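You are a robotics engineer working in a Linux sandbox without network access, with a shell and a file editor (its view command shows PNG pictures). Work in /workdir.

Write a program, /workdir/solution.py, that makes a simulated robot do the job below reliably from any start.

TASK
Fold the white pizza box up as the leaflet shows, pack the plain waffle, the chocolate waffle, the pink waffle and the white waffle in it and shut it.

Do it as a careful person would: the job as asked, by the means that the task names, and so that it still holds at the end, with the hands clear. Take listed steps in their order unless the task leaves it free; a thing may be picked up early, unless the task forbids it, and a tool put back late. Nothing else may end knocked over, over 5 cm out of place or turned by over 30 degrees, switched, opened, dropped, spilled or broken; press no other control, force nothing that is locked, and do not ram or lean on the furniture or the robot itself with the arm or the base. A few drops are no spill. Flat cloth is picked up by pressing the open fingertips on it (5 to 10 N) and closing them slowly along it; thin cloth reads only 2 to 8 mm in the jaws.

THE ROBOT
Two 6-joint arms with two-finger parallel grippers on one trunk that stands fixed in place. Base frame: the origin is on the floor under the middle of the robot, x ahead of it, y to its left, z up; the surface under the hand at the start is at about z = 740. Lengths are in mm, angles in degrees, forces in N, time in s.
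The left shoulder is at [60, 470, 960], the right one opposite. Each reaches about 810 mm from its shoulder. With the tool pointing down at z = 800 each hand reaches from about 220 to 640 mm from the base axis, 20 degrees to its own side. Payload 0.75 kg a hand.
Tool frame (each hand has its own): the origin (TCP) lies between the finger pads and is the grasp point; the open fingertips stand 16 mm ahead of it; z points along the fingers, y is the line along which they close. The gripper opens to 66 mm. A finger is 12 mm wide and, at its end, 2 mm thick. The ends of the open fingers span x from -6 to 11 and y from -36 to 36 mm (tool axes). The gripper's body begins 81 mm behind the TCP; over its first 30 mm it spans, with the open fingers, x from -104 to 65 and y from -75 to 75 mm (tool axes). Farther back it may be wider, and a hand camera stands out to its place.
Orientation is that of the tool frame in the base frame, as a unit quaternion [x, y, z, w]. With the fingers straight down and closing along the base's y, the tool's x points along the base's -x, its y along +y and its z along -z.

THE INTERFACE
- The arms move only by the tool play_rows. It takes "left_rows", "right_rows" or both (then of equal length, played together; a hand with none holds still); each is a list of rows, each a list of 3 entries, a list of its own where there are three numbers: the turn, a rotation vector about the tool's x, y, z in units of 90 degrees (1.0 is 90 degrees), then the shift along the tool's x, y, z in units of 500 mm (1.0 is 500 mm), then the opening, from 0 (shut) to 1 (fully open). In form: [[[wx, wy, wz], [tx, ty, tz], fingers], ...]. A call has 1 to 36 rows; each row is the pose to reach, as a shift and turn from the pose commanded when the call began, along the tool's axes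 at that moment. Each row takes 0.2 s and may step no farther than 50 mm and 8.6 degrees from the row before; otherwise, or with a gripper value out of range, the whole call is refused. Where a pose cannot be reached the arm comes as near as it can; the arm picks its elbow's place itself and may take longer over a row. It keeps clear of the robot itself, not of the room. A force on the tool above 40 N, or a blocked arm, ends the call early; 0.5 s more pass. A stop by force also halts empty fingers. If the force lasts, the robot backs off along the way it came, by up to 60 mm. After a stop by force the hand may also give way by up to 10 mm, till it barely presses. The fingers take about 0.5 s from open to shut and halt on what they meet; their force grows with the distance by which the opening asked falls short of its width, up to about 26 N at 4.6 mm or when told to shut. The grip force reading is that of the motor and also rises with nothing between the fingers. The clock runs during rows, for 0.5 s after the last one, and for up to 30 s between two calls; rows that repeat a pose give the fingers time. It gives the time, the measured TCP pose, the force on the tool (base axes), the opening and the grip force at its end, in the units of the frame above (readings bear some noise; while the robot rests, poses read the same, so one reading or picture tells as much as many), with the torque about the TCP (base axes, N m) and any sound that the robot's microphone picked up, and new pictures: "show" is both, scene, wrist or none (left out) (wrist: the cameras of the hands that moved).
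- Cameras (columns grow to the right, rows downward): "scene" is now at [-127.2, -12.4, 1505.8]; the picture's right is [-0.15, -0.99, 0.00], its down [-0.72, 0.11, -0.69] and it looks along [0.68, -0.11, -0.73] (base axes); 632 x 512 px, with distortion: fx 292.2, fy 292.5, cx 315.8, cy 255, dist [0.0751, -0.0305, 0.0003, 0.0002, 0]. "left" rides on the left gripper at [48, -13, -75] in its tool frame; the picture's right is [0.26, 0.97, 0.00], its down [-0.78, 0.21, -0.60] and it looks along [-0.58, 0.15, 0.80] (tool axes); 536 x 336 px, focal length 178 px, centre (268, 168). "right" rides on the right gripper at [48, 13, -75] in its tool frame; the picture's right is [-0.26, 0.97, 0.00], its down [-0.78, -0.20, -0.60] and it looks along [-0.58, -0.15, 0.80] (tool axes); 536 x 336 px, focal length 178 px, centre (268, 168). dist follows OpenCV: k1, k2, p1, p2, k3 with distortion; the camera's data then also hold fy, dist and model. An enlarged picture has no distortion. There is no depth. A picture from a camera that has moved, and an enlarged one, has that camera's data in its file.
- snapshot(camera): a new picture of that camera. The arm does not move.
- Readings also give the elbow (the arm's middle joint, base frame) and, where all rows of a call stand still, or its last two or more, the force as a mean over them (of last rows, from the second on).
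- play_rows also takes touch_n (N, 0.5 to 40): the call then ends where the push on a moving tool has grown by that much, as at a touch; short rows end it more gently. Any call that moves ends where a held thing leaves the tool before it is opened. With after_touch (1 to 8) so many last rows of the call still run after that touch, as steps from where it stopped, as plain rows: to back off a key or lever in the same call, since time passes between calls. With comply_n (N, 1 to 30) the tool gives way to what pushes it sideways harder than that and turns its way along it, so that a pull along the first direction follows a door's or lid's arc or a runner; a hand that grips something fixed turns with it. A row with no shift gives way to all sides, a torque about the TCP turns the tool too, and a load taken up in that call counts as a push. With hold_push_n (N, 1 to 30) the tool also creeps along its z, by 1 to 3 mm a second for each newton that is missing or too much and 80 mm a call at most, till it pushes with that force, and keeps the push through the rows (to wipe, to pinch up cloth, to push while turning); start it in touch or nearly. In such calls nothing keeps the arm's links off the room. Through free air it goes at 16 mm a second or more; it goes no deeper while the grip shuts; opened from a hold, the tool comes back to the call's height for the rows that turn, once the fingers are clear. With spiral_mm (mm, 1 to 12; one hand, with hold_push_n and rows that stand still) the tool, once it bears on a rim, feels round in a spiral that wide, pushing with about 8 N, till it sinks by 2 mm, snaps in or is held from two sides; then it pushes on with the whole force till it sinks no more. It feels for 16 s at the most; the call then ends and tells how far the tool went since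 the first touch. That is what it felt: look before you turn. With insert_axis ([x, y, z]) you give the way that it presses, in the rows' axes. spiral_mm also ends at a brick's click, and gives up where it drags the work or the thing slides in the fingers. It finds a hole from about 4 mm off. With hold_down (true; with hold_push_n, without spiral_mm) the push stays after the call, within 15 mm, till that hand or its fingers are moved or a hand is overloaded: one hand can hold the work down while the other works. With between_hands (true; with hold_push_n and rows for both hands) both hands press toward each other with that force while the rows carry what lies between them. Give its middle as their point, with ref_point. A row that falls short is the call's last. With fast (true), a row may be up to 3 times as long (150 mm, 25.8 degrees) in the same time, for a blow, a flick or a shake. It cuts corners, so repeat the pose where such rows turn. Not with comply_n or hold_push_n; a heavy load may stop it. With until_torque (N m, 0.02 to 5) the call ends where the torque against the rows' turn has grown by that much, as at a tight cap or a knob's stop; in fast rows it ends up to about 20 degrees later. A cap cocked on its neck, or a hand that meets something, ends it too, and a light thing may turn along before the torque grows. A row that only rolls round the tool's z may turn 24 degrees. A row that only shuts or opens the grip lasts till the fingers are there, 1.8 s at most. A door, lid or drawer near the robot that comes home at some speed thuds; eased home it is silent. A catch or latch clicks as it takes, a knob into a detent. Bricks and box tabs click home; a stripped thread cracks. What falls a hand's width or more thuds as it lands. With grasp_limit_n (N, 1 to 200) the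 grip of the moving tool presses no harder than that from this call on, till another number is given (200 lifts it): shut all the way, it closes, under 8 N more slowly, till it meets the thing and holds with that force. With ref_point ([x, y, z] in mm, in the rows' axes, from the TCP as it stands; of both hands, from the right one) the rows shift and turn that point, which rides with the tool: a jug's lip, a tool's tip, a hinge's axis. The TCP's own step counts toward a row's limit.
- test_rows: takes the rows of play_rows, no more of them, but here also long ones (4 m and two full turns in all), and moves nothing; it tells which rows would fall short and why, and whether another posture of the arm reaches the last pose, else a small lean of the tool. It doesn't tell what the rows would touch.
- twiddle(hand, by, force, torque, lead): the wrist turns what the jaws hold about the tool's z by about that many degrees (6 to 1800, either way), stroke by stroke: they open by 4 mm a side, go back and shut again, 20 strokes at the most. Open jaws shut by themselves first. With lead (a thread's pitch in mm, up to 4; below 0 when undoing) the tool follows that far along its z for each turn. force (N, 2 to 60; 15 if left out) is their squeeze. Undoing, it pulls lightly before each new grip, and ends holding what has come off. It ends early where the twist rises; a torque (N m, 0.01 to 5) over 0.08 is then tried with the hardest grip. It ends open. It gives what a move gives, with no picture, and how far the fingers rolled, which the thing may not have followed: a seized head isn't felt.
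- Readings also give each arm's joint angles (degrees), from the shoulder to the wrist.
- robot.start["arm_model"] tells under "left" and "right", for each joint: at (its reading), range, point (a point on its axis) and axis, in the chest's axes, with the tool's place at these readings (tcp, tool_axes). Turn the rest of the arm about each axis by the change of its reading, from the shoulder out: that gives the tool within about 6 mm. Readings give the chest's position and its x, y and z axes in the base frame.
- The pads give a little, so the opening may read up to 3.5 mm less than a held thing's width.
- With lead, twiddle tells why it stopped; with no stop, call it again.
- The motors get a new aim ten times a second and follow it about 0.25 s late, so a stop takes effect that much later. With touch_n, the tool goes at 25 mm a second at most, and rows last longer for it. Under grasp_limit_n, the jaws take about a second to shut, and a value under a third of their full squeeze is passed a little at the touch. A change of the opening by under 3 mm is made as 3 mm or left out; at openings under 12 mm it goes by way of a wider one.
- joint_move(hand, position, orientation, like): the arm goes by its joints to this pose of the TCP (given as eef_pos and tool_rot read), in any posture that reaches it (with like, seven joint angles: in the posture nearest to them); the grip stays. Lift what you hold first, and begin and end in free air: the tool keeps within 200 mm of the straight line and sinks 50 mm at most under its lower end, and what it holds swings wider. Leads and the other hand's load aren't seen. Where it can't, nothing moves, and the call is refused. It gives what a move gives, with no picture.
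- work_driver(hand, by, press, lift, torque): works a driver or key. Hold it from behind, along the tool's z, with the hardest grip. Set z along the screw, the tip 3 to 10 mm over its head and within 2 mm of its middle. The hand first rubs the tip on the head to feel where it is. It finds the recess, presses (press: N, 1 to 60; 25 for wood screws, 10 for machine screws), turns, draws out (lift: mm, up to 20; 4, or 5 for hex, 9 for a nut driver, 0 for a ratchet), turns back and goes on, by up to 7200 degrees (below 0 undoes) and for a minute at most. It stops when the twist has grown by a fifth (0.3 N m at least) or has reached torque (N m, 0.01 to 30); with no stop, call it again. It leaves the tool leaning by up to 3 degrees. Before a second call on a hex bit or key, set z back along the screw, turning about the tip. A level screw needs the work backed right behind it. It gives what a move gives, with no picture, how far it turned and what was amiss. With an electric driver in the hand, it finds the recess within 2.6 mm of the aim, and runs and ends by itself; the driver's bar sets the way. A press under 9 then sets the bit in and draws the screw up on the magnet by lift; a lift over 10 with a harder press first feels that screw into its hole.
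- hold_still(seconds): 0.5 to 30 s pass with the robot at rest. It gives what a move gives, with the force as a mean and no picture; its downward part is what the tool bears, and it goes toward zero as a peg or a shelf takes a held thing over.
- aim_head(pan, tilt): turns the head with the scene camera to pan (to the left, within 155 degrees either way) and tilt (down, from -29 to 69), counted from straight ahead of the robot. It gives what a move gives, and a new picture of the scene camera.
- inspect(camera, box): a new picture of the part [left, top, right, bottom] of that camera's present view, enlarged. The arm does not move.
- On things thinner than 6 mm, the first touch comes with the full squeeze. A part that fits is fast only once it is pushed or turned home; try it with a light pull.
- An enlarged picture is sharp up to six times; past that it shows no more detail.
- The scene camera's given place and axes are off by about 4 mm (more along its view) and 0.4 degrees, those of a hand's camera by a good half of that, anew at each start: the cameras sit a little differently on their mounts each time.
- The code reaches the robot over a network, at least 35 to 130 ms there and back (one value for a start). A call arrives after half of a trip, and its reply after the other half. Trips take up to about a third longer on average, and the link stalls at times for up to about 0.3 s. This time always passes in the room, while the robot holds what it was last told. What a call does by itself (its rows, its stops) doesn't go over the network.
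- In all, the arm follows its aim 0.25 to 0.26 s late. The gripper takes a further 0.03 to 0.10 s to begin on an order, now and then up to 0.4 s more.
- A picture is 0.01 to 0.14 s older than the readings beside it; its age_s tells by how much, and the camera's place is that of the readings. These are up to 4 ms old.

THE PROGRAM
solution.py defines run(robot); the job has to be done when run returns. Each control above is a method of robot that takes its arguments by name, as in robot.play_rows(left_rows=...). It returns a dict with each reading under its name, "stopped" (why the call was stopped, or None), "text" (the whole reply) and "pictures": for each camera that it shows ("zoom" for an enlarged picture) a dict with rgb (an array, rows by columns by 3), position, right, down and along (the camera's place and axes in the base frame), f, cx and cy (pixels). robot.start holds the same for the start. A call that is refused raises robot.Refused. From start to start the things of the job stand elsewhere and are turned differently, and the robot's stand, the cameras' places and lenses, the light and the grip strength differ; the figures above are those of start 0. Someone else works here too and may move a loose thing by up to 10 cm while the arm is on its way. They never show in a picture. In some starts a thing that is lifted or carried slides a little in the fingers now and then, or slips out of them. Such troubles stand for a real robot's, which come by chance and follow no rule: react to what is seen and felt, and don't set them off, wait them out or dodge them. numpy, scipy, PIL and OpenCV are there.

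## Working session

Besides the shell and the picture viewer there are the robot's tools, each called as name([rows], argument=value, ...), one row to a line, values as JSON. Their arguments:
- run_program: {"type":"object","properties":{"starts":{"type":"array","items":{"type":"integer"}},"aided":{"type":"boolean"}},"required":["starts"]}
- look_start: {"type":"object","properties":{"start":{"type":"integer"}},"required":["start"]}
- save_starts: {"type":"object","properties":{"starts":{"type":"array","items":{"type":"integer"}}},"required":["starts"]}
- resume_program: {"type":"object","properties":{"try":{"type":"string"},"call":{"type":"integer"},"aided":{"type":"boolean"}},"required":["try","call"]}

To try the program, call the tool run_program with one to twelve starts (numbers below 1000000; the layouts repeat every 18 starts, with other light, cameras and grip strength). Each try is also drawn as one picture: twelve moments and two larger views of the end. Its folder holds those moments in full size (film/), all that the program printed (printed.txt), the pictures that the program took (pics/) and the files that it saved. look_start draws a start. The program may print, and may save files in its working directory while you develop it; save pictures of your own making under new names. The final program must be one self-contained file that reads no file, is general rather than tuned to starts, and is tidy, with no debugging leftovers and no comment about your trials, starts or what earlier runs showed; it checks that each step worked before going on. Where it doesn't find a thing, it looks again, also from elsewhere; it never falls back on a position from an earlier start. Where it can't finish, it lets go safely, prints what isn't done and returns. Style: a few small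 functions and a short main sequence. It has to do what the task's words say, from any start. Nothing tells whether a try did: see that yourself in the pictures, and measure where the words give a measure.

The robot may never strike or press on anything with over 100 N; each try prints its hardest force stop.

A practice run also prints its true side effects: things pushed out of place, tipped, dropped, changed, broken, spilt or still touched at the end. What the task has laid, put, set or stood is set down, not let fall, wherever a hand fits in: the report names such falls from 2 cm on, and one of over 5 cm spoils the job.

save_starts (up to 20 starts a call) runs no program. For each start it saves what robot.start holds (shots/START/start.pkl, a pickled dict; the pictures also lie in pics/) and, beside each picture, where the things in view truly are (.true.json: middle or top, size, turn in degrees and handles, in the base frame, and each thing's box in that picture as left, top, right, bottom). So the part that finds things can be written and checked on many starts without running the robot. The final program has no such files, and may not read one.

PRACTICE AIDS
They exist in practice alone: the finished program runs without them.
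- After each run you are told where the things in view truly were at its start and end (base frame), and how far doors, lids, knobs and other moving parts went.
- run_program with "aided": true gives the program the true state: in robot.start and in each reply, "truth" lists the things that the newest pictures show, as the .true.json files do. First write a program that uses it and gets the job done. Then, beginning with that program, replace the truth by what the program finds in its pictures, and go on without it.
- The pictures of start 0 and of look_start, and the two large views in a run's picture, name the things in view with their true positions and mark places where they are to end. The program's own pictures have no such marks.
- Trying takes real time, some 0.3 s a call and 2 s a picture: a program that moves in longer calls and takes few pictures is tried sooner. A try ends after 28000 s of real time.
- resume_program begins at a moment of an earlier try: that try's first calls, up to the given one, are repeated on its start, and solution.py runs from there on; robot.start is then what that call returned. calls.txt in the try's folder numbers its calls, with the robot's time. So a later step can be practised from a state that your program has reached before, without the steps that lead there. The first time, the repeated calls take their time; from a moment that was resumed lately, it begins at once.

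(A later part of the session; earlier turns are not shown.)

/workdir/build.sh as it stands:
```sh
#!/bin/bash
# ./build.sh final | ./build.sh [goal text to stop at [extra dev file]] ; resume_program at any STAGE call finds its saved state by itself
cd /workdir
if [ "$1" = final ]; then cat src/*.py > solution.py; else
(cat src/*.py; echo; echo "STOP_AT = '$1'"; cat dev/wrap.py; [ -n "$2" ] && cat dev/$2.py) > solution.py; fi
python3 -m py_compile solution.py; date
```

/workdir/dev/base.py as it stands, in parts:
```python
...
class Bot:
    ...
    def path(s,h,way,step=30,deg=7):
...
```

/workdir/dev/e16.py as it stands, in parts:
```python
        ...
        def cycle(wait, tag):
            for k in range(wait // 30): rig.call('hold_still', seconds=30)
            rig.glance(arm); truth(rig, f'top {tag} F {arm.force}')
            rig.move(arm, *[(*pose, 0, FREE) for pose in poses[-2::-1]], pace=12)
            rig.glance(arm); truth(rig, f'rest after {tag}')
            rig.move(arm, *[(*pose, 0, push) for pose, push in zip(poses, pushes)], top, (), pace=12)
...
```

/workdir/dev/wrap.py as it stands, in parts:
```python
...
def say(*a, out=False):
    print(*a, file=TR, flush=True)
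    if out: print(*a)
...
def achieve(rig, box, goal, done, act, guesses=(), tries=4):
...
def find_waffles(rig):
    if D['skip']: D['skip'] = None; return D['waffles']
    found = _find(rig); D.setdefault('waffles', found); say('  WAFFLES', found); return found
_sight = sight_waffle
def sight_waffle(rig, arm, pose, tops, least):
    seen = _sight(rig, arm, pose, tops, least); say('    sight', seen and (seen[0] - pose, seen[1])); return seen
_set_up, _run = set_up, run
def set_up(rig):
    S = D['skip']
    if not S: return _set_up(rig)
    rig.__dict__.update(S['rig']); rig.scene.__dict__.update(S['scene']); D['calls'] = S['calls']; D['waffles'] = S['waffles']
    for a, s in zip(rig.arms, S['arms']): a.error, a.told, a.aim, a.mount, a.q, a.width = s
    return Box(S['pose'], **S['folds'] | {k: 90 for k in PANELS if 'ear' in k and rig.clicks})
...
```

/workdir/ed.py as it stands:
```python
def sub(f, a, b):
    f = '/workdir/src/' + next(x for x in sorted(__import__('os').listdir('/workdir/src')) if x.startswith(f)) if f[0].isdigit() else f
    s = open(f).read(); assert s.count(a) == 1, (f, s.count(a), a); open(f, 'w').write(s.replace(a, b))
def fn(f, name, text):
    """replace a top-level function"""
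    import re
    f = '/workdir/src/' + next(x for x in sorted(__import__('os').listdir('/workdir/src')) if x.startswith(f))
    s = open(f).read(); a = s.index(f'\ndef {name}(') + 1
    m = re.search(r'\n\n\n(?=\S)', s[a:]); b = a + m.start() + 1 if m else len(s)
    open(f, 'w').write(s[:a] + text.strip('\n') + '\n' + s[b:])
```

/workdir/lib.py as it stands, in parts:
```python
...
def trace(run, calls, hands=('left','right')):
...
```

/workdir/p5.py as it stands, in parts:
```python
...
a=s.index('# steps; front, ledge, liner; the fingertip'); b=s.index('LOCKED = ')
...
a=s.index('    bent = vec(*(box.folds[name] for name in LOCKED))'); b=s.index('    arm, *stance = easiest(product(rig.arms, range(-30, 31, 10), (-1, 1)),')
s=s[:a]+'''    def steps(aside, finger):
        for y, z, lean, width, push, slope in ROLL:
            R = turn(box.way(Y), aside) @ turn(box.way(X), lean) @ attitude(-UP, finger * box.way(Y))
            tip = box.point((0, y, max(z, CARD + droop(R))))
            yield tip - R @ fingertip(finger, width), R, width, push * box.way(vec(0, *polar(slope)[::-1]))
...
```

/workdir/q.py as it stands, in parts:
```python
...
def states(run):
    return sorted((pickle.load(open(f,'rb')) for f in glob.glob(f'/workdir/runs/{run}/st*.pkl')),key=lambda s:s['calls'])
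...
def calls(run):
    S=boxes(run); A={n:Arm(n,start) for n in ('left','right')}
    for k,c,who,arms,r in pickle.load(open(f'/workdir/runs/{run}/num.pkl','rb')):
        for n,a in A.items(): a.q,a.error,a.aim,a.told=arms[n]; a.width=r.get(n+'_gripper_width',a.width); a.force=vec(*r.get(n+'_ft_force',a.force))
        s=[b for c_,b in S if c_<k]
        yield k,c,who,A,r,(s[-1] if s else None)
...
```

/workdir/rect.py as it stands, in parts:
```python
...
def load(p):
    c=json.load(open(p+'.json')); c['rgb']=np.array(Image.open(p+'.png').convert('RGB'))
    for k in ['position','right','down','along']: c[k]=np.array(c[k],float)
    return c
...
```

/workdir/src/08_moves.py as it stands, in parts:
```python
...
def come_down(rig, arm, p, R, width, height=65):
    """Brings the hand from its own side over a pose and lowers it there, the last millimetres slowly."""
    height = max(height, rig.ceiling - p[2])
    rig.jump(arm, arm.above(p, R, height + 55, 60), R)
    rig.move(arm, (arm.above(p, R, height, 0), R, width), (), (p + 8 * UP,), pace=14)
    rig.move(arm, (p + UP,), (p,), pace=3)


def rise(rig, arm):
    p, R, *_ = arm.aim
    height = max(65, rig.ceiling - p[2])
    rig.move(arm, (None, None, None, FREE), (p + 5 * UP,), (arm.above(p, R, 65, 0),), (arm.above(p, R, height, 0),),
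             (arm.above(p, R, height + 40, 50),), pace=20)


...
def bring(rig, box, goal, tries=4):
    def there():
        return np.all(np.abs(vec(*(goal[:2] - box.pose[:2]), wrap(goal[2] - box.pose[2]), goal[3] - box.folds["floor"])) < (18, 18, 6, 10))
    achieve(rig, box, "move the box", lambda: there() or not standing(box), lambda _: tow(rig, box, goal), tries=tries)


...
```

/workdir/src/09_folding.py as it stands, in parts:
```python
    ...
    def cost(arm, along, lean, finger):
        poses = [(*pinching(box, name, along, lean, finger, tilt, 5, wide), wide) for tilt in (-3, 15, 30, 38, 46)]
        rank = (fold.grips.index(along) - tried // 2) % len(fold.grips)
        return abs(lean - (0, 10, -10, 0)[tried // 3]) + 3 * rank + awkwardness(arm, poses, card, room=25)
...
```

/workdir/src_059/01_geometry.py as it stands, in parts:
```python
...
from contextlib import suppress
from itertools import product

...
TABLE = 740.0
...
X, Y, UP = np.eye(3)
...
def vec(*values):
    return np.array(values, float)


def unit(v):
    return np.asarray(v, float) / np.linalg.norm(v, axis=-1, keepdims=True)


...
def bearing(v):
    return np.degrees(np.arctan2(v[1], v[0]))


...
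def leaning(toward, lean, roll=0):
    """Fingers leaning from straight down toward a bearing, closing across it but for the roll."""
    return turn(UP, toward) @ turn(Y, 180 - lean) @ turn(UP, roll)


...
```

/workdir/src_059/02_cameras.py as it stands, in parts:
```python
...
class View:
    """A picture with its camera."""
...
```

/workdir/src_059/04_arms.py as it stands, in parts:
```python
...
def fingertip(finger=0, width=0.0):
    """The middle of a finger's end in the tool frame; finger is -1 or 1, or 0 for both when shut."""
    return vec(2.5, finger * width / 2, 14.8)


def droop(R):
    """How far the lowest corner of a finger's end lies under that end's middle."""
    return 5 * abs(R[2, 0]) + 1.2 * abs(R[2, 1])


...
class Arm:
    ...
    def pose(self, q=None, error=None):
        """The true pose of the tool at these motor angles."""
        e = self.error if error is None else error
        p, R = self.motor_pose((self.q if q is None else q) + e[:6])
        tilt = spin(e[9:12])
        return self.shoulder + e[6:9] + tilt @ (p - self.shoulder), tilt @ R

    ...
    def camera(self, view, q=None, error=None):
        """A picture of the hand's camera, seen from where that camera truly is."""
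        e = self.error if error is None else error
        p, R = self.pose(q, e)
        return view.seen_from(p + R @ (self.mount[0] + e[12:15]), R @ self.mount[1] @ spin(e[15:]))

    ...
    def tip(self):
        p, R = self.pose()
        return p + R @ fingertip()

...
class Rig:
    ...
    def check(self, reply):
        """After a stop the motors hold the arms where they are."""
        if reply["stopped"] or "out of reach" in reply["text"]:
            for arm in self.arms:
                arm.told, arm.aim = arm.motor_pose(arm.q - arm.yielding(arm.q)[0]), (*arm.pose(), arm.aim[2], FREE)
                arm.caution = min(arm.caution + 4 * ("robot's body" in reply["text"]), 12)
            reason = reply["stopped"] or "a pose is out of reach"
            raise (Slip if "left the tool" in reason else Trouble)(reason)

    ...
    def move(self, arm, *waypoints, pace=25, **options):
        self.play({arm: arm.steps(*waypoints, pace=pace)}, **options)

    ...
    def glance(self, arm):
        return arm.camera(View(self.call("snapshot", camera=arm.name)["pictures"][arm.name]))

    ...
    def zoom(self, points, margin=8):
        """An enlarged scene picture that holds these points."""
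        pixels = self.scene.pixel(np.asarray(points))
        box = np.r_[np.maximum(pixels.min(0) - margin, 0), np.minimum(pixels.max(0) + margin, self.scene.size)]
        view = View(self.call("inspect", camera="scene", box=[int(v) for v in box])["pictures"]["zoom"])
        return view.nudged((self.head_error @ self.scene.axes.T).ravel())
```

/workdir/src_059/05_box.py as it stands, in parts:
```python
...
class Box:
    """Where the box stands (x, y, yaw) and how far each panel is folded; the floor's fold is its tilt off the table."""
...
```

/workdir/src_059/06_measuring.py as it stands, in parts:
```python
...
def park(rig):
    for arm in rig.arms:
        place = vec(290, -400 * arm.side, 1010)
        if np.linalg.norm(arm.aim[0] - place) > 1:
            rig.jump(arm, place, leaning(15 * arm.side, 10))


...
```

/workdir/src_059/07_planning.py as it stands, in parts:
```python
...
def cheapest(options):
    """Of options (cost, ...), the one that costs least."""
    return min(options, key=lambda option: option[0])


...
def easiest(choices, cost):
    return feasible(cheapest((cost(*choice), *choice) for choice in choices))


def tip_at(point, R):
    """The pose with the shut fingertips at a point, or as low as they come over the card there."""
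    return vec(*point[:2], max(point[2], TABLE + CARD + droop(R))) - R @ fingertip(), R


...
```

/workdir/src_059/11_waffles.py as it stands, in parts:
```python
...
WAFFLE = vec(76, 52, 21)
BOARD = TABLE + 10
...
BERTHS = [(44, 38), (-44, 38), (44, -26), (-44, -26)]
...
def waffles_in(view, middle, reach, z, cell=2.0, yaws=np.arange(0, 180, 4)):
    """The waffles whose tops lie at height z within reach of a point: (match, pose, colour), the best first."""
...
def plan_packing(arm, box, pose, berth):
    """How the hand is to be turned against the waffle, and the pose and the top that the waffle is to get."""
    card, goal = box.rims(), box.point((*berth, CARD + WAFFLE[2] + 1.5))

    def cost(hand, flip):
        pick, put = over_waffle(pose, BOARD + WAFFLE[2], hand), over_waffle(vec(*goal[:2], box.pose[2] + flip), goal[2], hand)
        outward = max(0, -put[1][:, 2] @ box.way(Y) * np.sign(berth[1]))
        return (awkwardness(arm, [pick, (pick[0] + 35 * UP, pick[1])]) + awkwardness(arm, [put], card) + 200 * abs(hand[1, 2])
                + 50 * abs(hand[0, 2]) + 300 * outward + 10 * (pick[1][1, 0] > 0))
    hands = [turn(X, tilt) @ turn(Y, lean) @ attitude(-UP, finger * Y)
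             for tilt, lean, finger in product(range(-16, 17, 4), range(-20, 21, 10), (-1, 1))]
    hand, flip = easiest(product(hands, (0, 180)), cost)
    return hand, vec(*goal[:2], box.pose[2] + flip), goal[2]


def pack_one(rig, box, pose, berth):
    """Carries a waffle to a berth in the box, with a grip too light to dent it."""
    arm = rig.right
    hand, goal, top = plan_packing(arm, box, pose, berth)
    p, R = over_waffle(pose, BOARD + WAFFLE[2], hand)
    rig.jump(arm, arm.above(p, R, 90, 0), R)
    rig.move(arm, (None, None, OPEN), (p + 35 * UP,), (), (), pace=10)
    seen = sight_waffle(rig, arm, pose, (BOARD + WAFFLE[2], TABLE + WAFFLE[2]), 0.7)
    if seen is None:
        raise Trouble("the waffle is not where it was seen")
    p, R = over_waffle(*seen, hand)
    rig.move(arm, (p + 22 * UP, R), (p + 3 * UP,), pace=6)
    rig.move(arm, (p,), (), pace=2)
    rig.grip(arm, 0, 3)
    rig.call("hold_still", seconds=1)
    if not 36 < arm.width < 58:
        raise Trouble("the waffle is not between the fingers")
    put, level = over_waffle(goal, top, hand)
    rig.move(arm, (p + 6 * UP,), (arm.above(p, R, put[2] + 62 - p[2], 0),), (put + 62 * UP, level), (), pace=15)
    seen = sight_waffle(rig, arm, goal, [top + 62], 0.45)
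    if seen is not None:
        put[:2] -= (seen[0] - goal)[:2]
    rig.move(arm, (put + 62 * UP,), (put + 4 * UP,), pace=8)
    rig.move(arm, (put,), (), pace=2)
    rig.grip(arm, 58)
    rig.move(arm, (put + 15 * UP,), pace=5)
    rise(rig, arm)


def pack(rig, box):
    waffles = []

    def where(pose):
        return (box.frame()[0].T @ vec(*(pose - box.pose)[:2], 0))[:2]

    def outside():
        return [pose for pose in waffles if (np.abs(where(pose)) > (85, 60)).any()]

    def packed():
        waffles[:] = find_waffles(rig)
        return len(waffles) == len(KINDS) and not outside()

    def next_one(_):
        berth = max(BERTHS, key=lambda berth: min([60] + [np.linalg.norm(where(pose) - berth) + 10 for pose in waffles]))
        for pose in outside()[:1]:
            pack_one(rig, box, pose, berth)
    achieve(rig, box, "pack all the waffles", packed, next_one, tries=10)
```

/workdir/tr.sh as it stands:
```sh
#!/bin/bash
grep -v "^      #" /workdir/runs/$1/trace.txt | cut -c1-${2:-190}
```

View /workdir/runs/059_start32/pics/729_zoom.png

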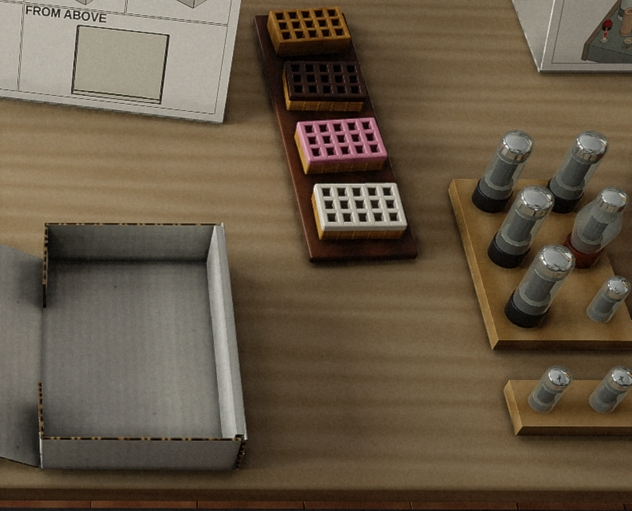

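View /workdir/runs/066_start14/pics/000_scene.png

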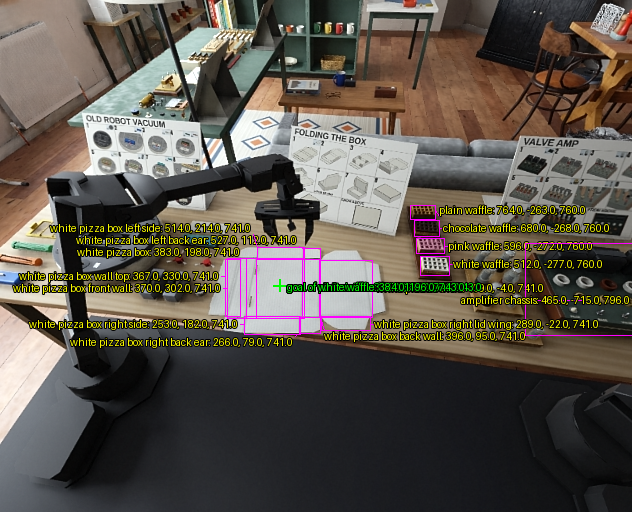

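```bash
cd /workdir && python3 - <<'E'
from ed import *
sub('11','''def pack_one(''','''def draw_nearer(rig, pose, depth):
    """Draws a waffle that lies too far off toward the arm, with the fingertips resting lightly on it."""
    arm, top = rig.right, vec(*pose[:2], BOARD + WAFFLE[2])
    inward = unit((arm.shoulder - top) * (1, 1, 0))
    R = leaning(bearing(-inward), 42)
    p, _ = tip_at(top + 14 * inward + (droop(R) - depth) * UP, R)
    come_down(rig, arm, p, R, 0)
    rig.move(arm, (p + 10 * inward,), pace=3)
    rig.move(arm, (p + 110 * inward,), pace=8)
    rise(rig, arm)


def pack_one(''')
E
cat > dev/x5.py <<'E'

def wtruth(rig, tag):
    rig.zoom([(x, y, BOARD) for x in (220, 820) for y in (-430, 30)], 0)
    say(tag, [(t['name'][:3], [round(v) for v in t['centre']], round(t['yaw'])) for t in D['reply']['truth'] if 'waffle' in t['name'] and 'board' not in t['name']], out=True)
def fold_tray(rig, box):
    fake = Box((370, -62, 0)); W = find_waffles(rig); rig.ceiling = TABLE + 80
    pack_one(rig, fake, W[1], BERTHS[0]); pack_one(rig, fake, W[2], BERTHS[1]); park(rig)
    wtruth(rig, 'before')
    for depth in (2, 4, 6):
        W = find_waffles(rig)
        if W[0][0] < 700: break
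        draw_nearer(rig, W[0], depth); park(rig); wtruth(rig, f'depth {depth}')
    pack_one(rig, fake, W[0], BERTHS[2]); park(rig); wtruth(rig, 'end')
    raise SystemExit
E
./build.sh "" x5
```

```text
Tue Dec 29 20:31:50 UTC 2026
```

run_program(starts=[14,32], aided=true)

```text
start 14: the program ran to its end; ended at 167 s after 103 calls; force stops 0; side effects: none; picture: runs/067_start14/film.png
truly, at the start (base frame, mm): white pizza box middle [383.0, 198.0, 741.0], turned -173.0 degrees; plain waffle middle [764.0, -263.0, 760.0], turned 96.0 degrees; white pizza box inside top [384.0, 196.0, 743.0], turned -173.0 degrees; chocolate waffle middle [680.0, -268.0, 760.0], turned 89.0 degrees; pink waffle middle [596.0, -272.0, 760.0], turned 95.0 degrees; white waffle middle [512.0, -277.0, 760.0], turned 91.0 degrees; white pizza box back wall middle [396.0, 95.0, 741.0], turned to -0.0 degrees (shut 90.0, open 0.0); white pizza box right back ear middle [266.0, 79.0, 741.0], turned to 0.0 degrees (shut 90.0, open 0.0); white pizza box left back ear middle [527.0, 112.0, 741.0], turned to 0.0 degrees (shut 90.0, open 0.0); white pizza box right side middle [253.0, 182.0, 741.0], turned to 0.0 degrees (shut 90.0, open 0.0); white pizza box left side middle [514.0, 214.0, 741.0], turned to 0.0 degrees (shut 90.0, open 0.0); white pizza box lid middle [409.0, -4.0, 741.0], turned to 0.0 degrees (shut 90.0, open 0.0); white pizza box front wall middle [370.0, 302.0, 741.0], turned to -0.0 degrees (shut 90.0, open 0.0); amplifier chassis middle [465.0, -715.0, 796.0], turned -90.0 degrees; white pizza box wall top middle [367.0, 330.0, 741.0], turned to -0.0 degrees (shut 90.0, open 0.0); white pizza box right lid wing middle [289.0, -22.0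, 741.0], turned to 0.0 degrees (shut 90.0, open 0.0)
truly, at the end (base frame, mm): white pizza box middle [383.0, 198.0, 741.0], turned -173.0 degrees; plain waffle middle [412.0, -99.0, 753.0], turned 0.0 degrees; white pizza box inside top [384.0, 196.0, 743.0], turned -173.0 degrees; chocolate waffle middle [413.0, -29.0, 753.0], turned 179.0 degrees; pink waffle middle [326.0, -32.0, 753.0], turned 0.0 degrees; white waffle middle [513.0, -277.0, 760.0], turned 91.0 degrees; small valve middle [310.0, -395.0, 778.0], turned -90.0 degrees; small valve middle [310.0, -445.0, 778.0], turned -90.0 degrees; power valve middle [400.0, -403.0, 792.0], turned -90.0 degrees; small valve middle [310.0, -495.0, 778.0], turned -90.0 degrees; ball castor middle [332.0, 418.0, 753.0], turned -90.0 degrees; small valve block middle [310.0, -445.0, 748.0], turned -90.0 degrees; small valve middle [400.0, -468.0, 778.0], turned -90.0 degrees; wheel unit middle [332.0, 486.0, 769.0], turned -90.0 degrees; power valve middle [465.0, -403.0, 792.0], turned -90.0 degrees; white pizza box inner wall middle [363.0, 357.0, 741.0], turned to 0.0 degrees (shut 90.0, open 0.0)
truly, parts that move: white pizza box back wall turns from 90 (shut) to 0 (open) degrees: -0 at the start, -0 to -0 on the way, -0 at the end; white pizza box right back ear turns from 90 (shut) to 0 (open) degrees: 0 at the start, 0 to 0 on the way, 0 at the end; white pizza box left back ear turns from 90 (shut) to 0 (open) degrees: 0 at the start, 0 to 0 on the way, 0 at the end; white pizza box right side turns from 90 (shut) to 0 (open) degrees: 0 at the start, 0 to 0 on the way, 0 at the end; white pizza box left side turns from 90 (shut) to 0 (open) degrees: 0 at the start, 0 to 0 on the way, -0 at the end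; white pizza box lid turns from 90 (shut) to 0 (open) degrees: 0 at the start, 0 to 0 on the way, 0 at the end; white pizza box front wall turns from 90 (shut) to 0 (open) degrees: -0 at the start, -0 to -0 on the way, -0 at the end; white pizza box wall top turns from 90 (shut) to 0 (open) degrees: -0 at the start, -0 to -0 on the way, 0 at the end
before [('pla', [764, -263, 760], 96), ('cho', [413, -29, 753], 179), ('pin', [326, -32, 753], 0), ('whi', [513, -277, 760], 91)]
depth 2 [('pla', [669, -291, 760], 97), ('cho', [413, -29, 753], 179), ('pin', [326, -32, 753], 0), ('whi', [513, -277, 760], 91)]
end [('pla', [412, -99, 753], 0), ('cho', [413, -29, 753], 179), ('pin', [326, -32, 753], 0), ('whi', [513, -277, 760], 91)]
END t=167 calls=103 retries=None

start 32: the program ran to its end; ended at 178 s after 112 calls; force stops 0; side effects: none; picture: runs/067_start32/film.png
truly, at the start (base frame, mm): white pizza box middle [383.0, 198.0, 741.0], turned -173.0 degrees; plain waffle middle [764.0, -264.0, 760.0], turned 96.0 degrees; white pizza box inside top [384.0, 196.0, 743.0], turned -173.0 degrees; chocolate waffle middle [680.0, -268.0, 760.0], turned 89.0 degrees; pink waffle middle [596.0, -273.0, 760.0], turned 95.0 degrees; white waffle middle [512.0, -277.0, 760.0], turned 91.0 degrees; white pizza box back wall middle [396.0, 94.0, 741.0], turned to -0.0 degrees (shut 90.0, open 0.0); white pizza box right back ear middle [266.0, 79.0, 741.0], turned to 0.0 degrees (shut 90.0, open 0.0); white pizza box right side middle [253.0, 182.0, 741.0], turned to 0.0 degrees (shut 90.0, open 0.0); white pizza box lid middle [409.0, -4.0, 741.0], turned to 0.0 degrees (shut 90.0, open 0.0); white pizza box right lid wing middle [289.0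, -22.0, 741.0], turned to 0.0 degrees (shut 90.0, open 0.0); power valve middle [400.0, -403.0, 792.0], turned -90.0 degrees; white pizza box left back ear middle [527.0, 111.0, 741.0], turned to 0.0 degrees (shut 90.0, open 0.0); white pizza box front wall middle [371.0, 301.0, 741.0], turned to -0.0 degrees (shut 90.0, open 0.0); small valve middle [310.0, -395.0, 778.0], turned -90.0 degrees; white pizza box right front ear middle [240.0, 286.0, 741.0], turned to -0.0 degrees (shut 90.0, open 0.0)
truly, at the end (base frame, mm): white pizza box middle [383.0, 198.0, 741.0], turned -173.0 degrees; plain waffle middle [411.0, -92.0, 753.0], turned 0.0 degrees; white pizza box inside top [384.0, 196.0, 743.0], turned -173.0 degrees; chocolate waffle middle [410.0, -24.0, 753.0], turned -180.0 degrees; pink waffle middle [321.0, -26.0, 753.0], turned 0.0 degrees; white waffle middle [513.0, -277.0, 760.0], turned 91.0 degrees; small valve middle [310.0, -395.0, 778.0], turned -90.0 degrees; small valve middle [310.0, -445.0, 778.0], turned -90.0 degrees; power valve middle [400.0, -403.0, 792.0], turned -90.0 degrees; small valve middle [310.0, -495.0, 778.0], turned -90.0 degrees; ball castor middle [332.0, 418.0, 753.0], turned -90.0 degrees; small valve block middle [310.0, -445.0, 748.0], turned -90.0 degrees; small valve middle [400.0, -468.0, 778.0], turned -90.0 degrees; wheel unit middle [332.0, 486.0, 769.0], turned -90.0 degrees; power valve middle [465.0, -403.0, 792.0], turned -90.0 degrees; white pizza box inner wall middle [364.0, 357.0, 741.0], turned to 0.0 degrees (shut 90.0, open 0.0)
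truly, parts that move: white pizza box back wall turns from 90 (shut) to 0 (open) degrees: -0 at the start, -0 to -0 on the way, -0 at the end; white pizza box right back ear turns from 90 (shut) to 0 (open) degrees: 0 at the start, 0 to 0 on the way, 0 at the end; white pizza box right side turns from 90 (shut) to 0 (open) degrees: 0 at the start, 0 to 0 on the way, 0 at the end; white pizza box lid turns from 90 (shut) to 0 (open) degrees: 0 at the start, 0 to 0 on the way, 0 at the end; white pizza box right lid wing turns from 90 (shut) to 0 (open) degrees: 0 at the start, 0 to 0 on the way, 0 at the end; white pizza box left back ear turns from 90 (shut) to 0 (open) degrees: 0 at the start, 0 to 0 on the way, 0 at the end; white pizza box front wall turns from 90 (shut) to 0 (open) degrees: -0 at the start, -0 to -0 on the way, -0 at the end; white pizza box right front ear turns from 90 (shut) to 0 (open) degrees: -0 at the start, -0 to -0 on the way, 0 at the end
before [('pla', [764, -264, 760], 96), ('cho', [410, -24, 753], -180), ('pin', [321, -26, 753], 0), ('whi', [513, -277, 760], 91)]
depth 2 [('pla', [759, -265, 760], 96), ('cho', [410, -24, 753], -180), ('pin', [321, -26, 753], 0), ('whi', [513, -277, 760], 91)]
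depth 4 [('pla', [659, -294, 760], 101), ('cho', [410, -24, 753], -180), ('pin', [321, -26, 753], 0), ('whi', [513, -277, 760], 91)]
end [('pla', [411, -92, 753], 0), ('cho', [410, -24, 753], -180), ('pin', [321, -26, 753], 0), ('whi', [513, -277, 760], 91)]
END t=178 calls=112 retries=None
```

```bash
cd /workdir && grep -h -E "draw_nearer" runs/067_start14/trace.txt runs/067_start32/trace.txt | cut -c1-110; grep -h -E "sight|cost|WAFF" runs/067_start32/trace.txt | cut -c1-150
```

```text
      #79 123s joint come_down<draw_nearer R tip[ 705.  -284.3  898.7] F[-7. -2. -0.] w58.0 
      #80 126s play_ come_down<draw_nearer R tip[ 761.7 -256.2  783.4] F[-5. -1.  3.] w0.0 
      #81 128s play_ come_down<draw_nearer R tip[ 761.3 -257.3  774.4] F[-5. -1.  2.] w0.0 
      #82 129s play_ draw_nearer<fold_tray R tip[ 752.4 -260.2  774.7] F[14.  4. -3.] w0.0 
      #83 132s play_ draw_nearer<fold_tray R tip[ 655.8 -289.1  774.7] F[ 8.  3. -3.] w0.0 
      #84 135s play_ rise<draw_nearer R tip[ 611.5 -311.9  876.7] F[ 6.  2. -2.] w0.0 
      #79 118s joint come_down<draw_nearer R tip[ 706.4 -293.2  899. ] F[-7. -2.  1.] w57.6 
      #80 122s play_ come_down<draw_nearer R tip[ 763.8 -267.5  783.6] F[-4. -1.  2.] w0.0 
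      #81 123s play_ come_down<draw_nearer R tip[ 763.8 -267.5  774.1] F[-10.  -3.   4.] w0.0 
      #82 124s play_ draw_nearer<fold_tray R tip[ 754.6 -269.3  774.5] F[13.  4. -4.] w0.0 
      #83 127s play_ draw_nearer<fold_tray R tip[ 657.4 -298.8  772.5] F[ 8.  2. -4.] w0.0 
      #84 130s play_ rise<draw_nearer R tip[ 612.  -319.4  878.3] F[ 6.  2. -2.] w0.0 
      #88 134s joint come_down<draw_nearer R tip[ 700.4 -294.9  896.9] F[-8. -3.  1.] w0.0 
      #89 137s play_ come_down<draw_nearer R tip[ 756.5 -270.   778.5] F[-10.  -3.   2.] w0.0 
      #90 139s play_ come_down<draw_nearer R tip[ 757.4 -269.6  772.8] F[-10.  -4.   4.] w0.0 
      #91 140s play_ draw_nearer<fold_tray R tip[ 747.9 -271.8  774.2] F[13.  4. -3.] w0.0 
      #92 143s play_ draw_nearer<fold_tray R tip[ 652.9 -300.5  773.8] F[ 7.  2. -2.] w0.0 
      #93 146s play_ rise<draw_nearer R tip[ 607.1 -321.2  876.7] F[ 6.  2. -3.] w0.0 
      #5 5s inspe sighting<sighting 
      #25 30s inspe sighting<sighting 
      #45 55s inspe sighting<sighting 
  WAFFLES [array([ 776., -264.,   96.]), array([ 690., -268.,   88.]), array([ 606., -272.,   96.]), array([ 520., -276.,   92.])]
  WAFFLES [array([ 776., -264.,   96.]), array([ 690., -268.,   88.]), array([ 606., -272.,   96.]), array([ 520., -276.,   92.])]
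    cost easiest plan_packing 95 ['.', 180]
      #50 63s snaps sight_waffle<sight_waffle 
    sight (array([-4., -5.,  1.]), np.float64(761.0))
      #56 77s snaps sight_waffle<sight_waffle 
    sight (array([-2.,  0., -1.]), np.float64(827.5))
    cost easiest plan_packing 14 ['.', 0]
      #64 91s snaps sight_waffle<sight_waffle 
    sight (array([-5., -4., -1.]), np.float64(771.0))
      #70 106s snaps sight_waffle<sight_waffle 
    sight (array([0., 1., 0.]), np.float64(827.5))
  WAFFLES [array([ 776., -264.,   96.]), array([414., -22.,   0.]), array([326., -24.,   0.]), array([ 522., -276.,   92.])]
  WAFFLES [array([ 770., -266.,   96.]), array([414., -22.,   0.]), array([326., -24.,   0.]), array([ 522., -276.,   92.])]
  WAFFLES [array([ 668., -294.,  100.]), array([414., -22.,   0.]), array([326., -24.,   0.]), array([ 522., -276.,   92.])]
    cost easiest plan_packing 60 ['.', 0]
      #99 153s snaps sight_waffle<sight_waffle 
    sight (array([-5., -4.,  1.]), np.float64(771.0))
      #105 167s snaps sight_waffle<sight_waffle 
    sight (array([-1.,  4.,  0.]), np.float64(827.5))
```

```bash
cd /workdir && cat looks.py | head -30; cat > wz.py <<'E'
import sys,subprocess,json,os
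from q import *
from PIL import Image
def picture(f):
    d=json.load(open(f[:-4]+'.json')); d['rgb']=np.array(Image.open(f).convert('RGB')); return d
for run in sys.argv[1:]:
    files=[f for f in sorted(glob.glob(f'runs/{run}/pics/*.png')) if not os.path.basename(f).startswith('000')]; n=-1; out=[]; odd=0
    S=states(run); 
    for k,c,who,A,r,b in calls(run):
        if c in('inspect','snapshot','aim_head'): n+=1
        if c=='snapshot' and 'sight_waffle' in who:
            arm=A['right']; 
            if S: arm.mount=S[-1]['arms'][1][3]
            if arm.width<60: continue
            v=arm.camera(View(picture(files[n]))); p,R=arm.pose(); tip=p+R@fingertip()
            res=[(round(float(f[0]),2),z) for z in range(757,784,2) for f in waffles_in(v,tip[:2],(11,11),z,1.0,bearing(R[:,0])+np.arange(-10,11,2))[:1]]
            out.append(f"r{np.linalg.norm((tip-arm.shoulder)[:2]):.0f} {max(res)}")
    print(run,out)
E
python3 wz.py 059_start23 059_start26 059_start28 059_start35 059_start31 059_start20 059_start30 057_start1 057_start7 067_start14 067_start32
```

```text
"""Offline replay of sightings: python3 looks.py run..."""
import sys, pickle, re, json, glob, time, numpy as np
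from PIL import Image
exec(''.join(open(f).read() for f in sorted(glob.glob('/workdir/src/*.py'))))
np.set_printoptions(precision=1, suppress=True, linewidth=200)
short = lambda k: ''.join(w[0] for w in k.split()) if ' ' in k else k
LONG = {short(k): k for k in PANELS}
def folded(f): return ' '.join(f"{short(k)}={v:.0f}" for k, v in f.items() if abs(v) > 1.5)
def picture(f):
    j = json.load(open(f[:-3] + 'json')); j['rgb'] = np.array(Image.open(f).convert('RGB')); return j
def dataset(run):
    d = f'/workdir/runs/{run}/'; S = pickle.load(open(sorted(glob.glob(d + 'st*.pkl'))[0], 'rb'))
    NUM = pickle.load(open(d + 'num.pkl', 'rb')); zooms = dict(zip([n[0] for n in NUM if n[1] == 'inspect'], sorted(glob.glob(d + 'pics/*_zoom.png'), key=lambda f: int(f.split('/')[-1][:-9]))))
    scenes = dict(zip([n[0] for n in NUM if n[1] == 'aim_head'], sorted(glob.glob(d + 'pics/*_scene.png'))[1:]))
    goal, out, skip = '', [], False
    for l in open(d + 'trace.txt'):
        m = re.match(r'STAGE \S+ call \d+ t=\d+ (.*)', l)
        if m: goal, skip = m.group(1), False
        m = re.match(r'  LOOK #(\d+) (wide )?(\S+) \[(.*?)\] (.*)\| off (.*)', l)
        if m and not skip:
            k = int(m.group(1)); axes = View(picture(scenes[max(c for c in scenes if c < k)])).axes
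            view = View(picture(zooms[k])).nudged((S['rig']['head_error'] @ axes.T).ravel())
            folds = {LONG[a]: float(b) for a, b in (x.split('=') for x in m.group(5).split())}
            out.append(dict(call=k, goal=goal, view=view, old=Box(vec(*map(float, m.group(4).split())), **folds), share=float(m.group(3)), off=m.group(6), file=zooms[k])); skip = bool(goal)
    return out
def overlay(view, box, name):
    im = np.ascontiguousarray(cv2.resize(view.rgb, None, fx=2, fy=2)); _, _, at, across = outline(view, box)
    for p, c in zip(at, contrast(view, at, across, 2)): cv2.circle(im, (int(2 * p[0] + .5), int(2 * p[1] + .5)), 1, (0, 255, 0) if c > .5 else (255, 0, 0), -1)
    Image.fromarray(im).save(name)
def guesses_for(goal):
059_start23 ['r542 (1.07, 771)', 'r458 (0.96, 769)', 'r373 (1.04, 771)', 'r290 (1.04, 767)']
059_start26 ['r309 (1.09, 769)', 'r389 (0.97, 771)', 'r468 (1.06, 767)', 'r550 (1.04, 767)']
059_start28 ['r421 (1.1, 771)', 'r504 (0.95, 771)', 'r584 (1.07, 769)', 'r667 (1.08, 769)']
059_start35 ['r308 (1.09, 769)', 'r388 (1.0, 767)', 'r468 (1.07, 767)', 'r552 (1.05, 765)']
059_start31 ['r598 (1.11, 769)', 'r515 (0.98, 769)', 'r435 (1.04, 767)', 'r357 (1.02, 771)']
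059_start20 ['r578 (1.07, 769)', 'r496 (0.93, 769)', 'r417 (1.05, 769)', 'r342 (1.04, 769)']
059_start30 ['r610 (1.08, 769)', 'r534 (0.93, 767)', 'r457 (1.06, 769)', 'r382 (1.0, 769)']
057_start1 ['r414 (1.08, 767)', 'r488 (1.02, 767)', 'r570 (1.05, 767)', 'r651 (1.05, 765)']
057_start7 ['r319 (1.11, 767)', 'r377 (1.01, 769)', 'r436 (1.06, 771)', 'r505 (1.03, 771)']
067_start14 ['r664 (0.95, 767)', 'r581 (1.04, 769)', 'r647 (1.1, 769)']
067_start32 ['r663 (0.94, 767)', 'r581 (1.07, 767)', 'r633 (1.07, 767)']
```

```bash
cd /workdir && python3 - <<'E'
import glob,re,numpy as np
for d in sorted(glob.glob('runs/05[579]_start*')):
    last=None;goal='setup';lastw=None
    for l in open(d+'/trace.txt'):
        m=re.match(r'STAGE \S+ call \d+ t=\d+ (.*)',l)
        if m: goal=m.group(1)
        m=re.match(r'  LOOK #(\d+) (wide )?(\S+) \[(.*?)\]',l)
        if m and float(m.group(3))>0.6:
            p=np.array(m.group(4).split(),float)
            if last is not None and np.linalg.norm((p-last)[:2])>24 and 'move the box' not in goal and 'square' not in goal and 'raise' not in goal: print(d[5:],m.group(1),goal,(p-last).round())
            last=p
        if 'not where' in l or 'waffle is not' in l or ('left the tool' in l and 'pack_one' in l): print(d[5:],l[:110].strip())
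        if 'WAFFLES' in l:
            w=np.array([[float(x) for x in a.replace(',',' ').split()] for a in re.findall(r'array\(\[(.*?)\]\)',l)])
            if lastw is not None and w.shape==lastw.shape:
                dd=np.linalg.norm((w-lastw)[:,:2],axis=1)
                if ((dd>12)&(w[:,1]<-150)).any(): print(d[5:],'waffle moved',(w-lastw).round()[(dd>12)&(w[:,1]<-150)].tolist())
            lastw=w
E
```

```text
057_start3 TROUBLE Trouble the waffle is not between the fingers @ next_one>pack_one
059_start24 411 lock the front wall [-8. 31. -3.]
```

```bash
cd /workdir && python3 - <<'E'
from ed import *
fn('11','sight_waffle','''
def sight_waffle(rig, arm, pose, tops, least):
    """The waffle's pose and the height of its top as the hand's camera sees them, or None if it is not there."""
    view, yaws = rig.glance(arm), pose[2] + np.arange(-8, 9)
    seen = [(*found[:2], top) for top in tops for found in waffles_in(view, pose[:2], (10, 10), top - 2.5, 1.0, yaws)[:1]]
    match, pose, top = max(seen, key=lambda each: each[0], default=(0, None, None))
    return (pose, top) if match > least else None
''')
sub('11','''    """How the hand is to be turned against the waffle, and the pose and the top that the waffle is to get."""''',
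'''    """The cost of packing a waffle, how the hand is to be turned against it, and the pose and the top that it is to get."""''')
sub('11','''    hand, flip = easiest(product(hands, (0, 180)), cost)
    return hand, vec(''','''    least, hand, flip = cheapest((cost(*choice), *choice) for choice in product(hands, (0, 180)))
    return least, hand, vec(''')
sub('11','''def pack_one(rig, box, pose, berth):''','''def pack_one(rig, pose, hand, goal, top):''')
sub('11','''    hand, goal, top = plan_packing(arm, box, pose, berth)
''','')
sub('11','''    waffles = []

''','''    waffles, depths = [], cycle((3, 4.5, 6))

''')
sub('11','''        for pose in outside()[:1]:
            pack_one(rig, box, pose, berth)
    achieve(rig, box, "pack all the waffles", packed, next_one, tries=10)''','''        for pose in outside():
            cost, *plan = plan_packing(rig.right, box, pose, berth)
            if cost < 200:
                return pack_one(rig, pose, *plan)
        for pose in sorted(outside(), key=lambda pose: pose[0])[:1]:
            draw_nearer(rig, pose, next(depths))
    achieve(rig, box, "pack all the waffles", packed, next_one, tries=14)''')
sub('01','from itertools import product','from itertools import cycle, product')
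E
./tr.sh 057_start3 | grep -B4 -A6 "not between" | cut -c1-200; grep -h "cost easiest plan_packing" runs/05[79]_*/trace.txt | awk '{print $4}' | sort -n | tr '\n' ' '
```

```text
  WAFFLES [array([412., -26.,   0.]), array([ 520., -270.,   84.]), array([ 436., -264.,   88.]), array([ 350., -258.,   84.])]
STAGE 1_1 call 538 t=1081 pack all the waffles
    cost easiest plan_packing 0 ['.', 0]
    sight (array([-3.,  1., -2.]), np.float64(771.0))
  TROUBLE Trouble the waffle is not between the fingers @ next_one>pack_one
  LOOK #552 0.76 [370.6 -62.3 360.5] front=90 ledge=80 liner=119 back=29 flap=82 rs=90 rfe=80 rbe=86 rw=103 ls=88 lfe=82 lbe=88 lw=97 | off [0.6 0.7 0.5] flap=8
  WAFFLES [array([412., -26.,   0.]), array([ 522., -270.,   84.]), array([ 436., -264.,   88.]), array([ 350., -258.,   84.])]
STAGE 1_2 call 553 t=1106 pack all the waffles
    cost easiest plan_packing 0 ['.', 0]
    sight (array([-4.,  1., -2.]), np.float64(771.0))
    sight (array([-1.,  1.,  0.]), np.float64(827.5))
0 0 0 0 0 0 0 0 0 0 0 0 0 0 0 0 0 0 0 0 0 0 0 0 0 0 0 0 0 0 0 0 0 3 5 7 7 8 8 9 9 9 9 9 12 14 17 19 23 31 38 86 96 999 999 999 999 999 999 999 999 999 999 
```

```bash
cd /workdir && ./build.sh && cp -r src src_068
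```

```text
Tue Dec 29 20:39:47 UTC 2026
```

run_program(starts=[47,42,45,51,50,37,43,49,48,39,36,40], aided=true)

```text
start 47: the program ran to its end; ended at 1476 s after 745 calls; force stops 0; side effects: none; picture: runs/068_start47/film.png
truly, at the start (base frame, mm): white pizza box middle [401.0, 162.0, 741.0], turned 159.0 degrees; plain waffle middle [327.0, -236.0, 760.0], turned -87.0 degrees; white pizza box inside top [400.0, 161.0, 743.0], turned 159.0 degrees; chocolate waffle middle [411.0, -236.0, 760.0], turned -94.0 degrees; pink waffle middle [495.0, -237.0, 760.0], turned -88.0 degrees; white waffle middle [579.0, -238.0, 760.0], turned -92.0 degrees; white pizza box back wall middle [364.0, 65.0, 741.0], turned to -0.0 degrees (shut 90.0, open 0.0); white pizza box lid middle [329.0, -28.0, 741.0], turned to -0.0 degrees (shut 90.0, open 0.0); white pizza box right back ear middle [241.0, 111.0, 741.0], turned to 0.0 degrees (shut 90.0, open 0.0); white pizza box left back ear middle [487.0, 19.0, 741.0], turned to 0.0 degrees (shut 90.0, open 0.0); white pizza box right lid wing middle [214.0, 12.0, 741.0], turned to 0.0 degrees (shut 90.0, open 0.0); white pizza box left lid wing middle [441.0, -74.0, 741.0], turned to 0.0 degrees (shut 90.0, open 0.0); power valve middle [400.0, -403.0, 792.0], turned -90.0 degrees; small valve middle [310.0, -395.0, 778.0], turned -90.0 degrees; white pizza box lid flap middle [296.0, -117.0, 741.0], turned to 0.0 degrees (shut 90.0, open 0.0); white pizza box right side middle [277.0, 209.0, 741.0], turned to 0.0 degrees (shut 90.0, open 0.0)
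truly, at the end (base frame, mm): white pizza box middle [368.0, -62.0, 741.0], turned 0.0 degrees; plain waffle middle [417.0, -23.0, 753.0], turned 0.0 degrees; white pizza box inside top [368.0, -60.0, 743.0], turned 0.0 degrees; chocolate waffle middle [325.0, -23.0, 753.0], turned -180.0 degrees; pink waffle middle [414.0, -83.0, 753.0], turned -180.0 degrees; white waffle middle [325.0, -86.0, 753.0], turned -180.0 degrees; small valve middle [310.0, -395.0, 778.0], turned -90.0 degrees; small valve middle [310.0, -445.0, 778.0], turned -90.0 degrees; power valve middle [400.0, -403.0, 792.0], turned -90.0 degrees; small valve middle [310.0, -495.0, 778.0], turned -90.0 degrees; ball castor middle [332.0, 418.0, 753.0], turned -90.0 degrees; small valve middle [400.0, -468.0, 778.0], turned -90.0 degrees; wheel unit middle [332.0, 486.0, 769.0], turned -90.0 degrees; small valve block middle [310.0, -445.0, 748.0], turned -90.0 degrees; power valve middle [465.0, -403.0, 792.0], turned -90.0 degrees; rectifier valve middle [465.0, -468.0, 792.0], turned -90.0 degrees
truly, parts that move: white pizza box back wall turns from 90 (shut) to 0 (open) degrees: -0 at the start, -0.5 to 90.5 on the way, 87.6 at the end; white pizza box lid turns from 90 (shut) to 0 (open) degrees: -0 at the start, -0.7 to 93.2 on the way, 93.2 at the end; white pizza box right back ear turns from 90 (shut) to 0 (open) degrees: 0 at the start, -34.9 to 159.2 on the way, 89.4 at the end; white pizza box left back ear turns from 90 (shut) to 0 (open) degrees: 0 at the start, -48.8 to 158.6 on the way, 89.4 at the end; white pizza box right lid wing turns from 90 (shut) to 0 (open) degrees: 0 at the start, 0 to 172 on the way, 98.8 at the end; white pizza box left lid wing turns from 90 (shut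) to 0 (open) degrees: 0 at the start, 0 to 172 on the way, 99.2 at the end; white pizza box lid flap turns from 90 (shut) to 0 (open) degrees: 0 at the start, 0 to 125.7 on the way, 86.5 at the end; white pizza box right side turns from 90 (shut) to 0 (open) degrees: 0 at the start, 0 to 148.3 on the way, 89.7 at the end
END t=1476 calls=745 retries=['get right side off x2', 'get left side off x2', 'get liner off table x2', 'get left wing off x2', 'get flap off table x2', 'move box x2', 'pack all waffles x4']

start 42: the program ran to its end; ended at 1349 s after 686 calls; force stops 1, the hardest at 40 N; side effects: none; picture: runs/068_start42/film.png
truly, at the start (base frame, mm): white pizza box middle [438.0, 133.0, 741.0], turned 164.0 degrees; plain waffle middle [657.0, -323.0, 760.0], turned 82.0 degrees; white pizza box inside top [438.0, 131.0, 743.0], turned 164.0 degrees; chocolate waffle middle [574.0, -307.0, 760.0], turned 75.0 degrees; pink waffle middle [492.0, -290.0, 760.0], turned 81.0 degrees; white waffle middle [410.0, -274.0, 760.0], turned 77.0 degrees; white pizza box back wall middle [409.0, 32.0, 741.0], turned to -0.0 degrees (shut 90.0, open 0.0); white pizza box right back ear middle [283.0, 69.0, 741.0], turned to 0.0 degrees (shut 90.0, open 0.0); white pizza box lid middle [382.0, -63.0, 741.0], turned to -0.0 degrees (shut 90.0, open 0.0); white pizza box right lid wing middle [265.0, -32.0, 741.0], turned to 0.0 degrees (shut 90.0, open 0.0); white pizza box right side middle [312.0, 169.0, 741.0], turned to -0.0 degrees (shut 90.0, open 0.0); white pizza box lid flap middle [356.0, -154.0, 741.0], turned to 0.0 degrees (shut 90.0, open 0.0); white pizza box left back ear middle [536.0, -3.0, 741.0], turned to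 0.0 degrees (shut 90.0, open 0.0); white pizza box left lid wing middle [498.0, -99.0, 741.0], turned to 0.0 degrees (shut 90.0, open 0.0); white pizza box left side middle [565.0, 96.0, 741.0], turned to 0.0 degrees (shut 90.0, open 0.0); white pizza box front wall middle [467.0, 233.0, 741.0], turned to -0.0 degrees (shut 90.0, open 0.0)
truly, at the end (base frame, mm): white pizza box middle [362.0, 67.0, 741.0], turned 1.0 degrees; plain waffle middle [657.0, -323.0, 760.0], turned 82.0 degrees; white pizza box inside top [362.0, 69.0, 743.0], turned 1.0 degrees; chocolate waffle middle [574.0, -307.0, 760.0], turned 75.0 degrees; pink waffle middle [492.0, -290.0, 760.0], turned 81.0 degrees; white waffle middle [410.0, -274.0, 760.0], turned 77.0 degrees; white pizza box lid flap middle [359.0, 328.0, 840.0], turned to 69.7 degrees (shut 90.0, open 0.0); small valve middle [360.0, -445.0, 778.0], turned -90.0 degrees; white pizza box left lid wing middle [261.0, 255.0, 810.0], turned to 99.2 degrees (shut 90.0, open 0.0); small valve middle [360.0, -495.0, 778.0], turned -90.0 degrees; wheel unit middle [382.0, 436.0, 769.0], turned -90.0 degrees; white pizza box lid middle [360.0, 260.0, 791.0], turned to -2.5 degrees (shut 90.0, open 0.0); power valve middle [450.0, -453.0, 792.0], turned -90.0 degrees; wheel unit middle [382.0, 506.0, 769.0], turned -90.0 degrees; small valve middle [360.0, -545.0, 778.0], turned -90.0 degrees; small valve block middle [360.0, -495.0, 748.0], turned -90.0 degrees
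truly, parts that move: white pizza box back wall turns from 90 (shut) to 0 (open) degrees: -0 at the start, -0.5 to 90.5 on the way, 24.9 at the end; white pizza box right back ear turns from 90 (shut) to 0 (open) degrees: 0 at the start, -42.4 to 157 on the way, 85.9 at the end; white pizza box lid turns from 90 (shut) to 0 (open) degrees: -0 at the start, -2.5 to 10.7 on the way, -2.5 at the end; white pizza box right lid wing turns from 90 (shut) to 0 (open) degrees: 0 at the start, 0 to 172 on the way, 99.7 at the end; white pizza box right side turns from 90 (shut) to 0 (open) degrees: -0 at the start, -0 to 150.1 on the way, 89.4 at the end; white pizza box lid flap turns from 90 (shut) to 0 (open) degrees: 0 at the start, 0 to 124 on the way, 69.7 at the end; white pizza box left back ear turns from 90 (shut) to 0 (open) degrees: 0 at the start, -45.5 to 156.8 on the way, 86.7 at the end; white pizza box left lid wing turns from 90 (shut) to 0 (open) degrees: 0 at the start, 0 to 172 on the way, 99.2 at the end
Stopped: could not move the box. Not done: packing the waffles, shutting the box.
END t=1349 calls=686 retries=['get left side off x3', 'lock front wall x3', 'get left wing off x2', 'move box x4']

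start 45: the program ran to its end; ended at 1351 s after 679 calls; force stops 0; side effects: none; picture: runs/068_start45/film.png
truly, at the start (base frame, mm): white pizza box middle [465.0, 90.0, 741.0], turned -179.0 degrees; plain waffle middle [400.0, -301.0, 760.0], turned -83.0 degrees; white pizza box inside top [465.0, 88.0, 743.0], turned -179.0 degrees; chocolate waffle middle [484.0, -296.0, 760.0], turned -90.0 degrees; pink waffle middle [568.0, -290.0, 760.0], turned -84.0 degrees; white waffle middle [651.0, -284.0, 760.0], turned -88.0 degrees; white pizza box right side middle [333.0, 88.0, 741.0], turned to 0.0 degrees (shut 90.0, open 0.0); white pizza box right back ear middle [334.0, -15.0, 741.0], turned to 0.0 degrees (shut 90.0, open 0.0); white pizza box right front ear middle [332.0, 193.0, 741.0], turned to -0.0 degrees (shut 90.0, open 0.0); white pizza box back wall middle [466.0, -14.0, 741.0], turned to -0.0 degrees (shut 90.0, open 0.0); white pizza box front wall middle [463.0, 194.0, 741.0], turned to -0.0 degrees (shut 90.0, open 0.0); white pizza box right lid wing middle [346.0, -118.0, 741.0], turned to 0.0 degrees (shut 90.0, open 0.0); white pizza box wall top middle [463.0, 223.0, 741.0], turned to -0.0 degrees (shut 90.0, open 0.0); white pizza box inner wall middle [463.0, 250.0, 741.0], turned to -0.0 degrees (shut 90.0, open 0.0); power valve middle [400.0, -403.0, 792.0], turned -90.0 degrees; white pizza box lid middle [467.0, -113.0, 741.0], turned to 0.0 degrees (shut 90.0, open 0.0)
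truly, at the end (base frame, mm): white pizza box middle [364.0, -67.0, 741.0], turned 0.0 degrees; plain waffle middle [409.0, -30.0, 753.0], turned 0.0 degrees; chocolate waffle middle [321.0, -25.0, 753.0], turned 179.0 degrees; pink waffle middle [409.0, -93.0, 753.0], turned 180.0 degrees; white waffle middle [318.0, -92.0, 753.0], turned 180.0 degrees; small valve middle [310.0, -395.0, 778.0], turned -90.0 degrees; small valve middle [310.0, -445.0, 778.0], turned -90.0 degrees; power valve middle [400.0, -403.0, 792.0], turned -90.0 degrees; small valve middle [310.0, -495.0, 778.0], turned -90.0 degrees; ball castor middle [332.0, 418.0, 753.0], turned -90.0 degrees; small valve block middle [310.0, -445.0, 748.0], turned -90.0 degrees; wheel unit middle [332.0, 486.0, 769.0], turned -90.0 degrees; small valve middle [400.0, -468.0, 778.0], turned -90.0 degrees; power valve middle [465.0, -403.0, 792.0], turned -90.0 degrees; rectifier valve middle [465.0, -468.0, 792.0], turned -90.0 degrees; wheel unit middle [332.0, 556.0, 769.0], turned -90.0 degrees
truly, parts that move: white pizza box right side turns from 90 (shut) to 0 (open) degrees: 0 at the start, 0 to 148.8 on the way, 89.9 at the end; white pizza box right back ear turns from 90 (shut) to 0 (open) degrees: 0 at the start, -36.9 to 160.1 on the way, 89.4 at the end; white pizza box right front ear turns from 90 (shut) to 0 (open) degrees: -0 at the start, -36.9 to 159.1 on the way, 89.6 at the end; white pizza box back wall turns from 90 (shut) to 0 (open) degrees: -0 at the start, -0.8 to 90.5 on the way, 87.5 at the end; white pizza box front wall turns from 90 (shut) to 0 (open) degrees: -0 at the start, -0.8 to 91.1 on the way, 89.4 at the end; white pizza box right lid wing turns from 90 (shut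) to 0 (open) degrees: 0 at the start, 0 to 172 on the way, 99.1 at the end; white pizza box wall top turns from 90 (shut) to 0 (open) degrees: -0 at the start, -0 to 97.3 on the way, 85.8 at the end; white pizza box inner wall turns from 90 (shut) to 0 (open) degrees: -0 at the start, -0.1 to 109.9 on the way, 93.3 at the end
END t=1345 calls=679 retries=['get right side off x2', 'get left side off x2', 'get left wing off x2', 'pack all waffles x4']

start 51: the program ran to its end; ended at 1374 s after 686 calls; force stops 0; side effects: none; picture: runs/068_start51/film.png
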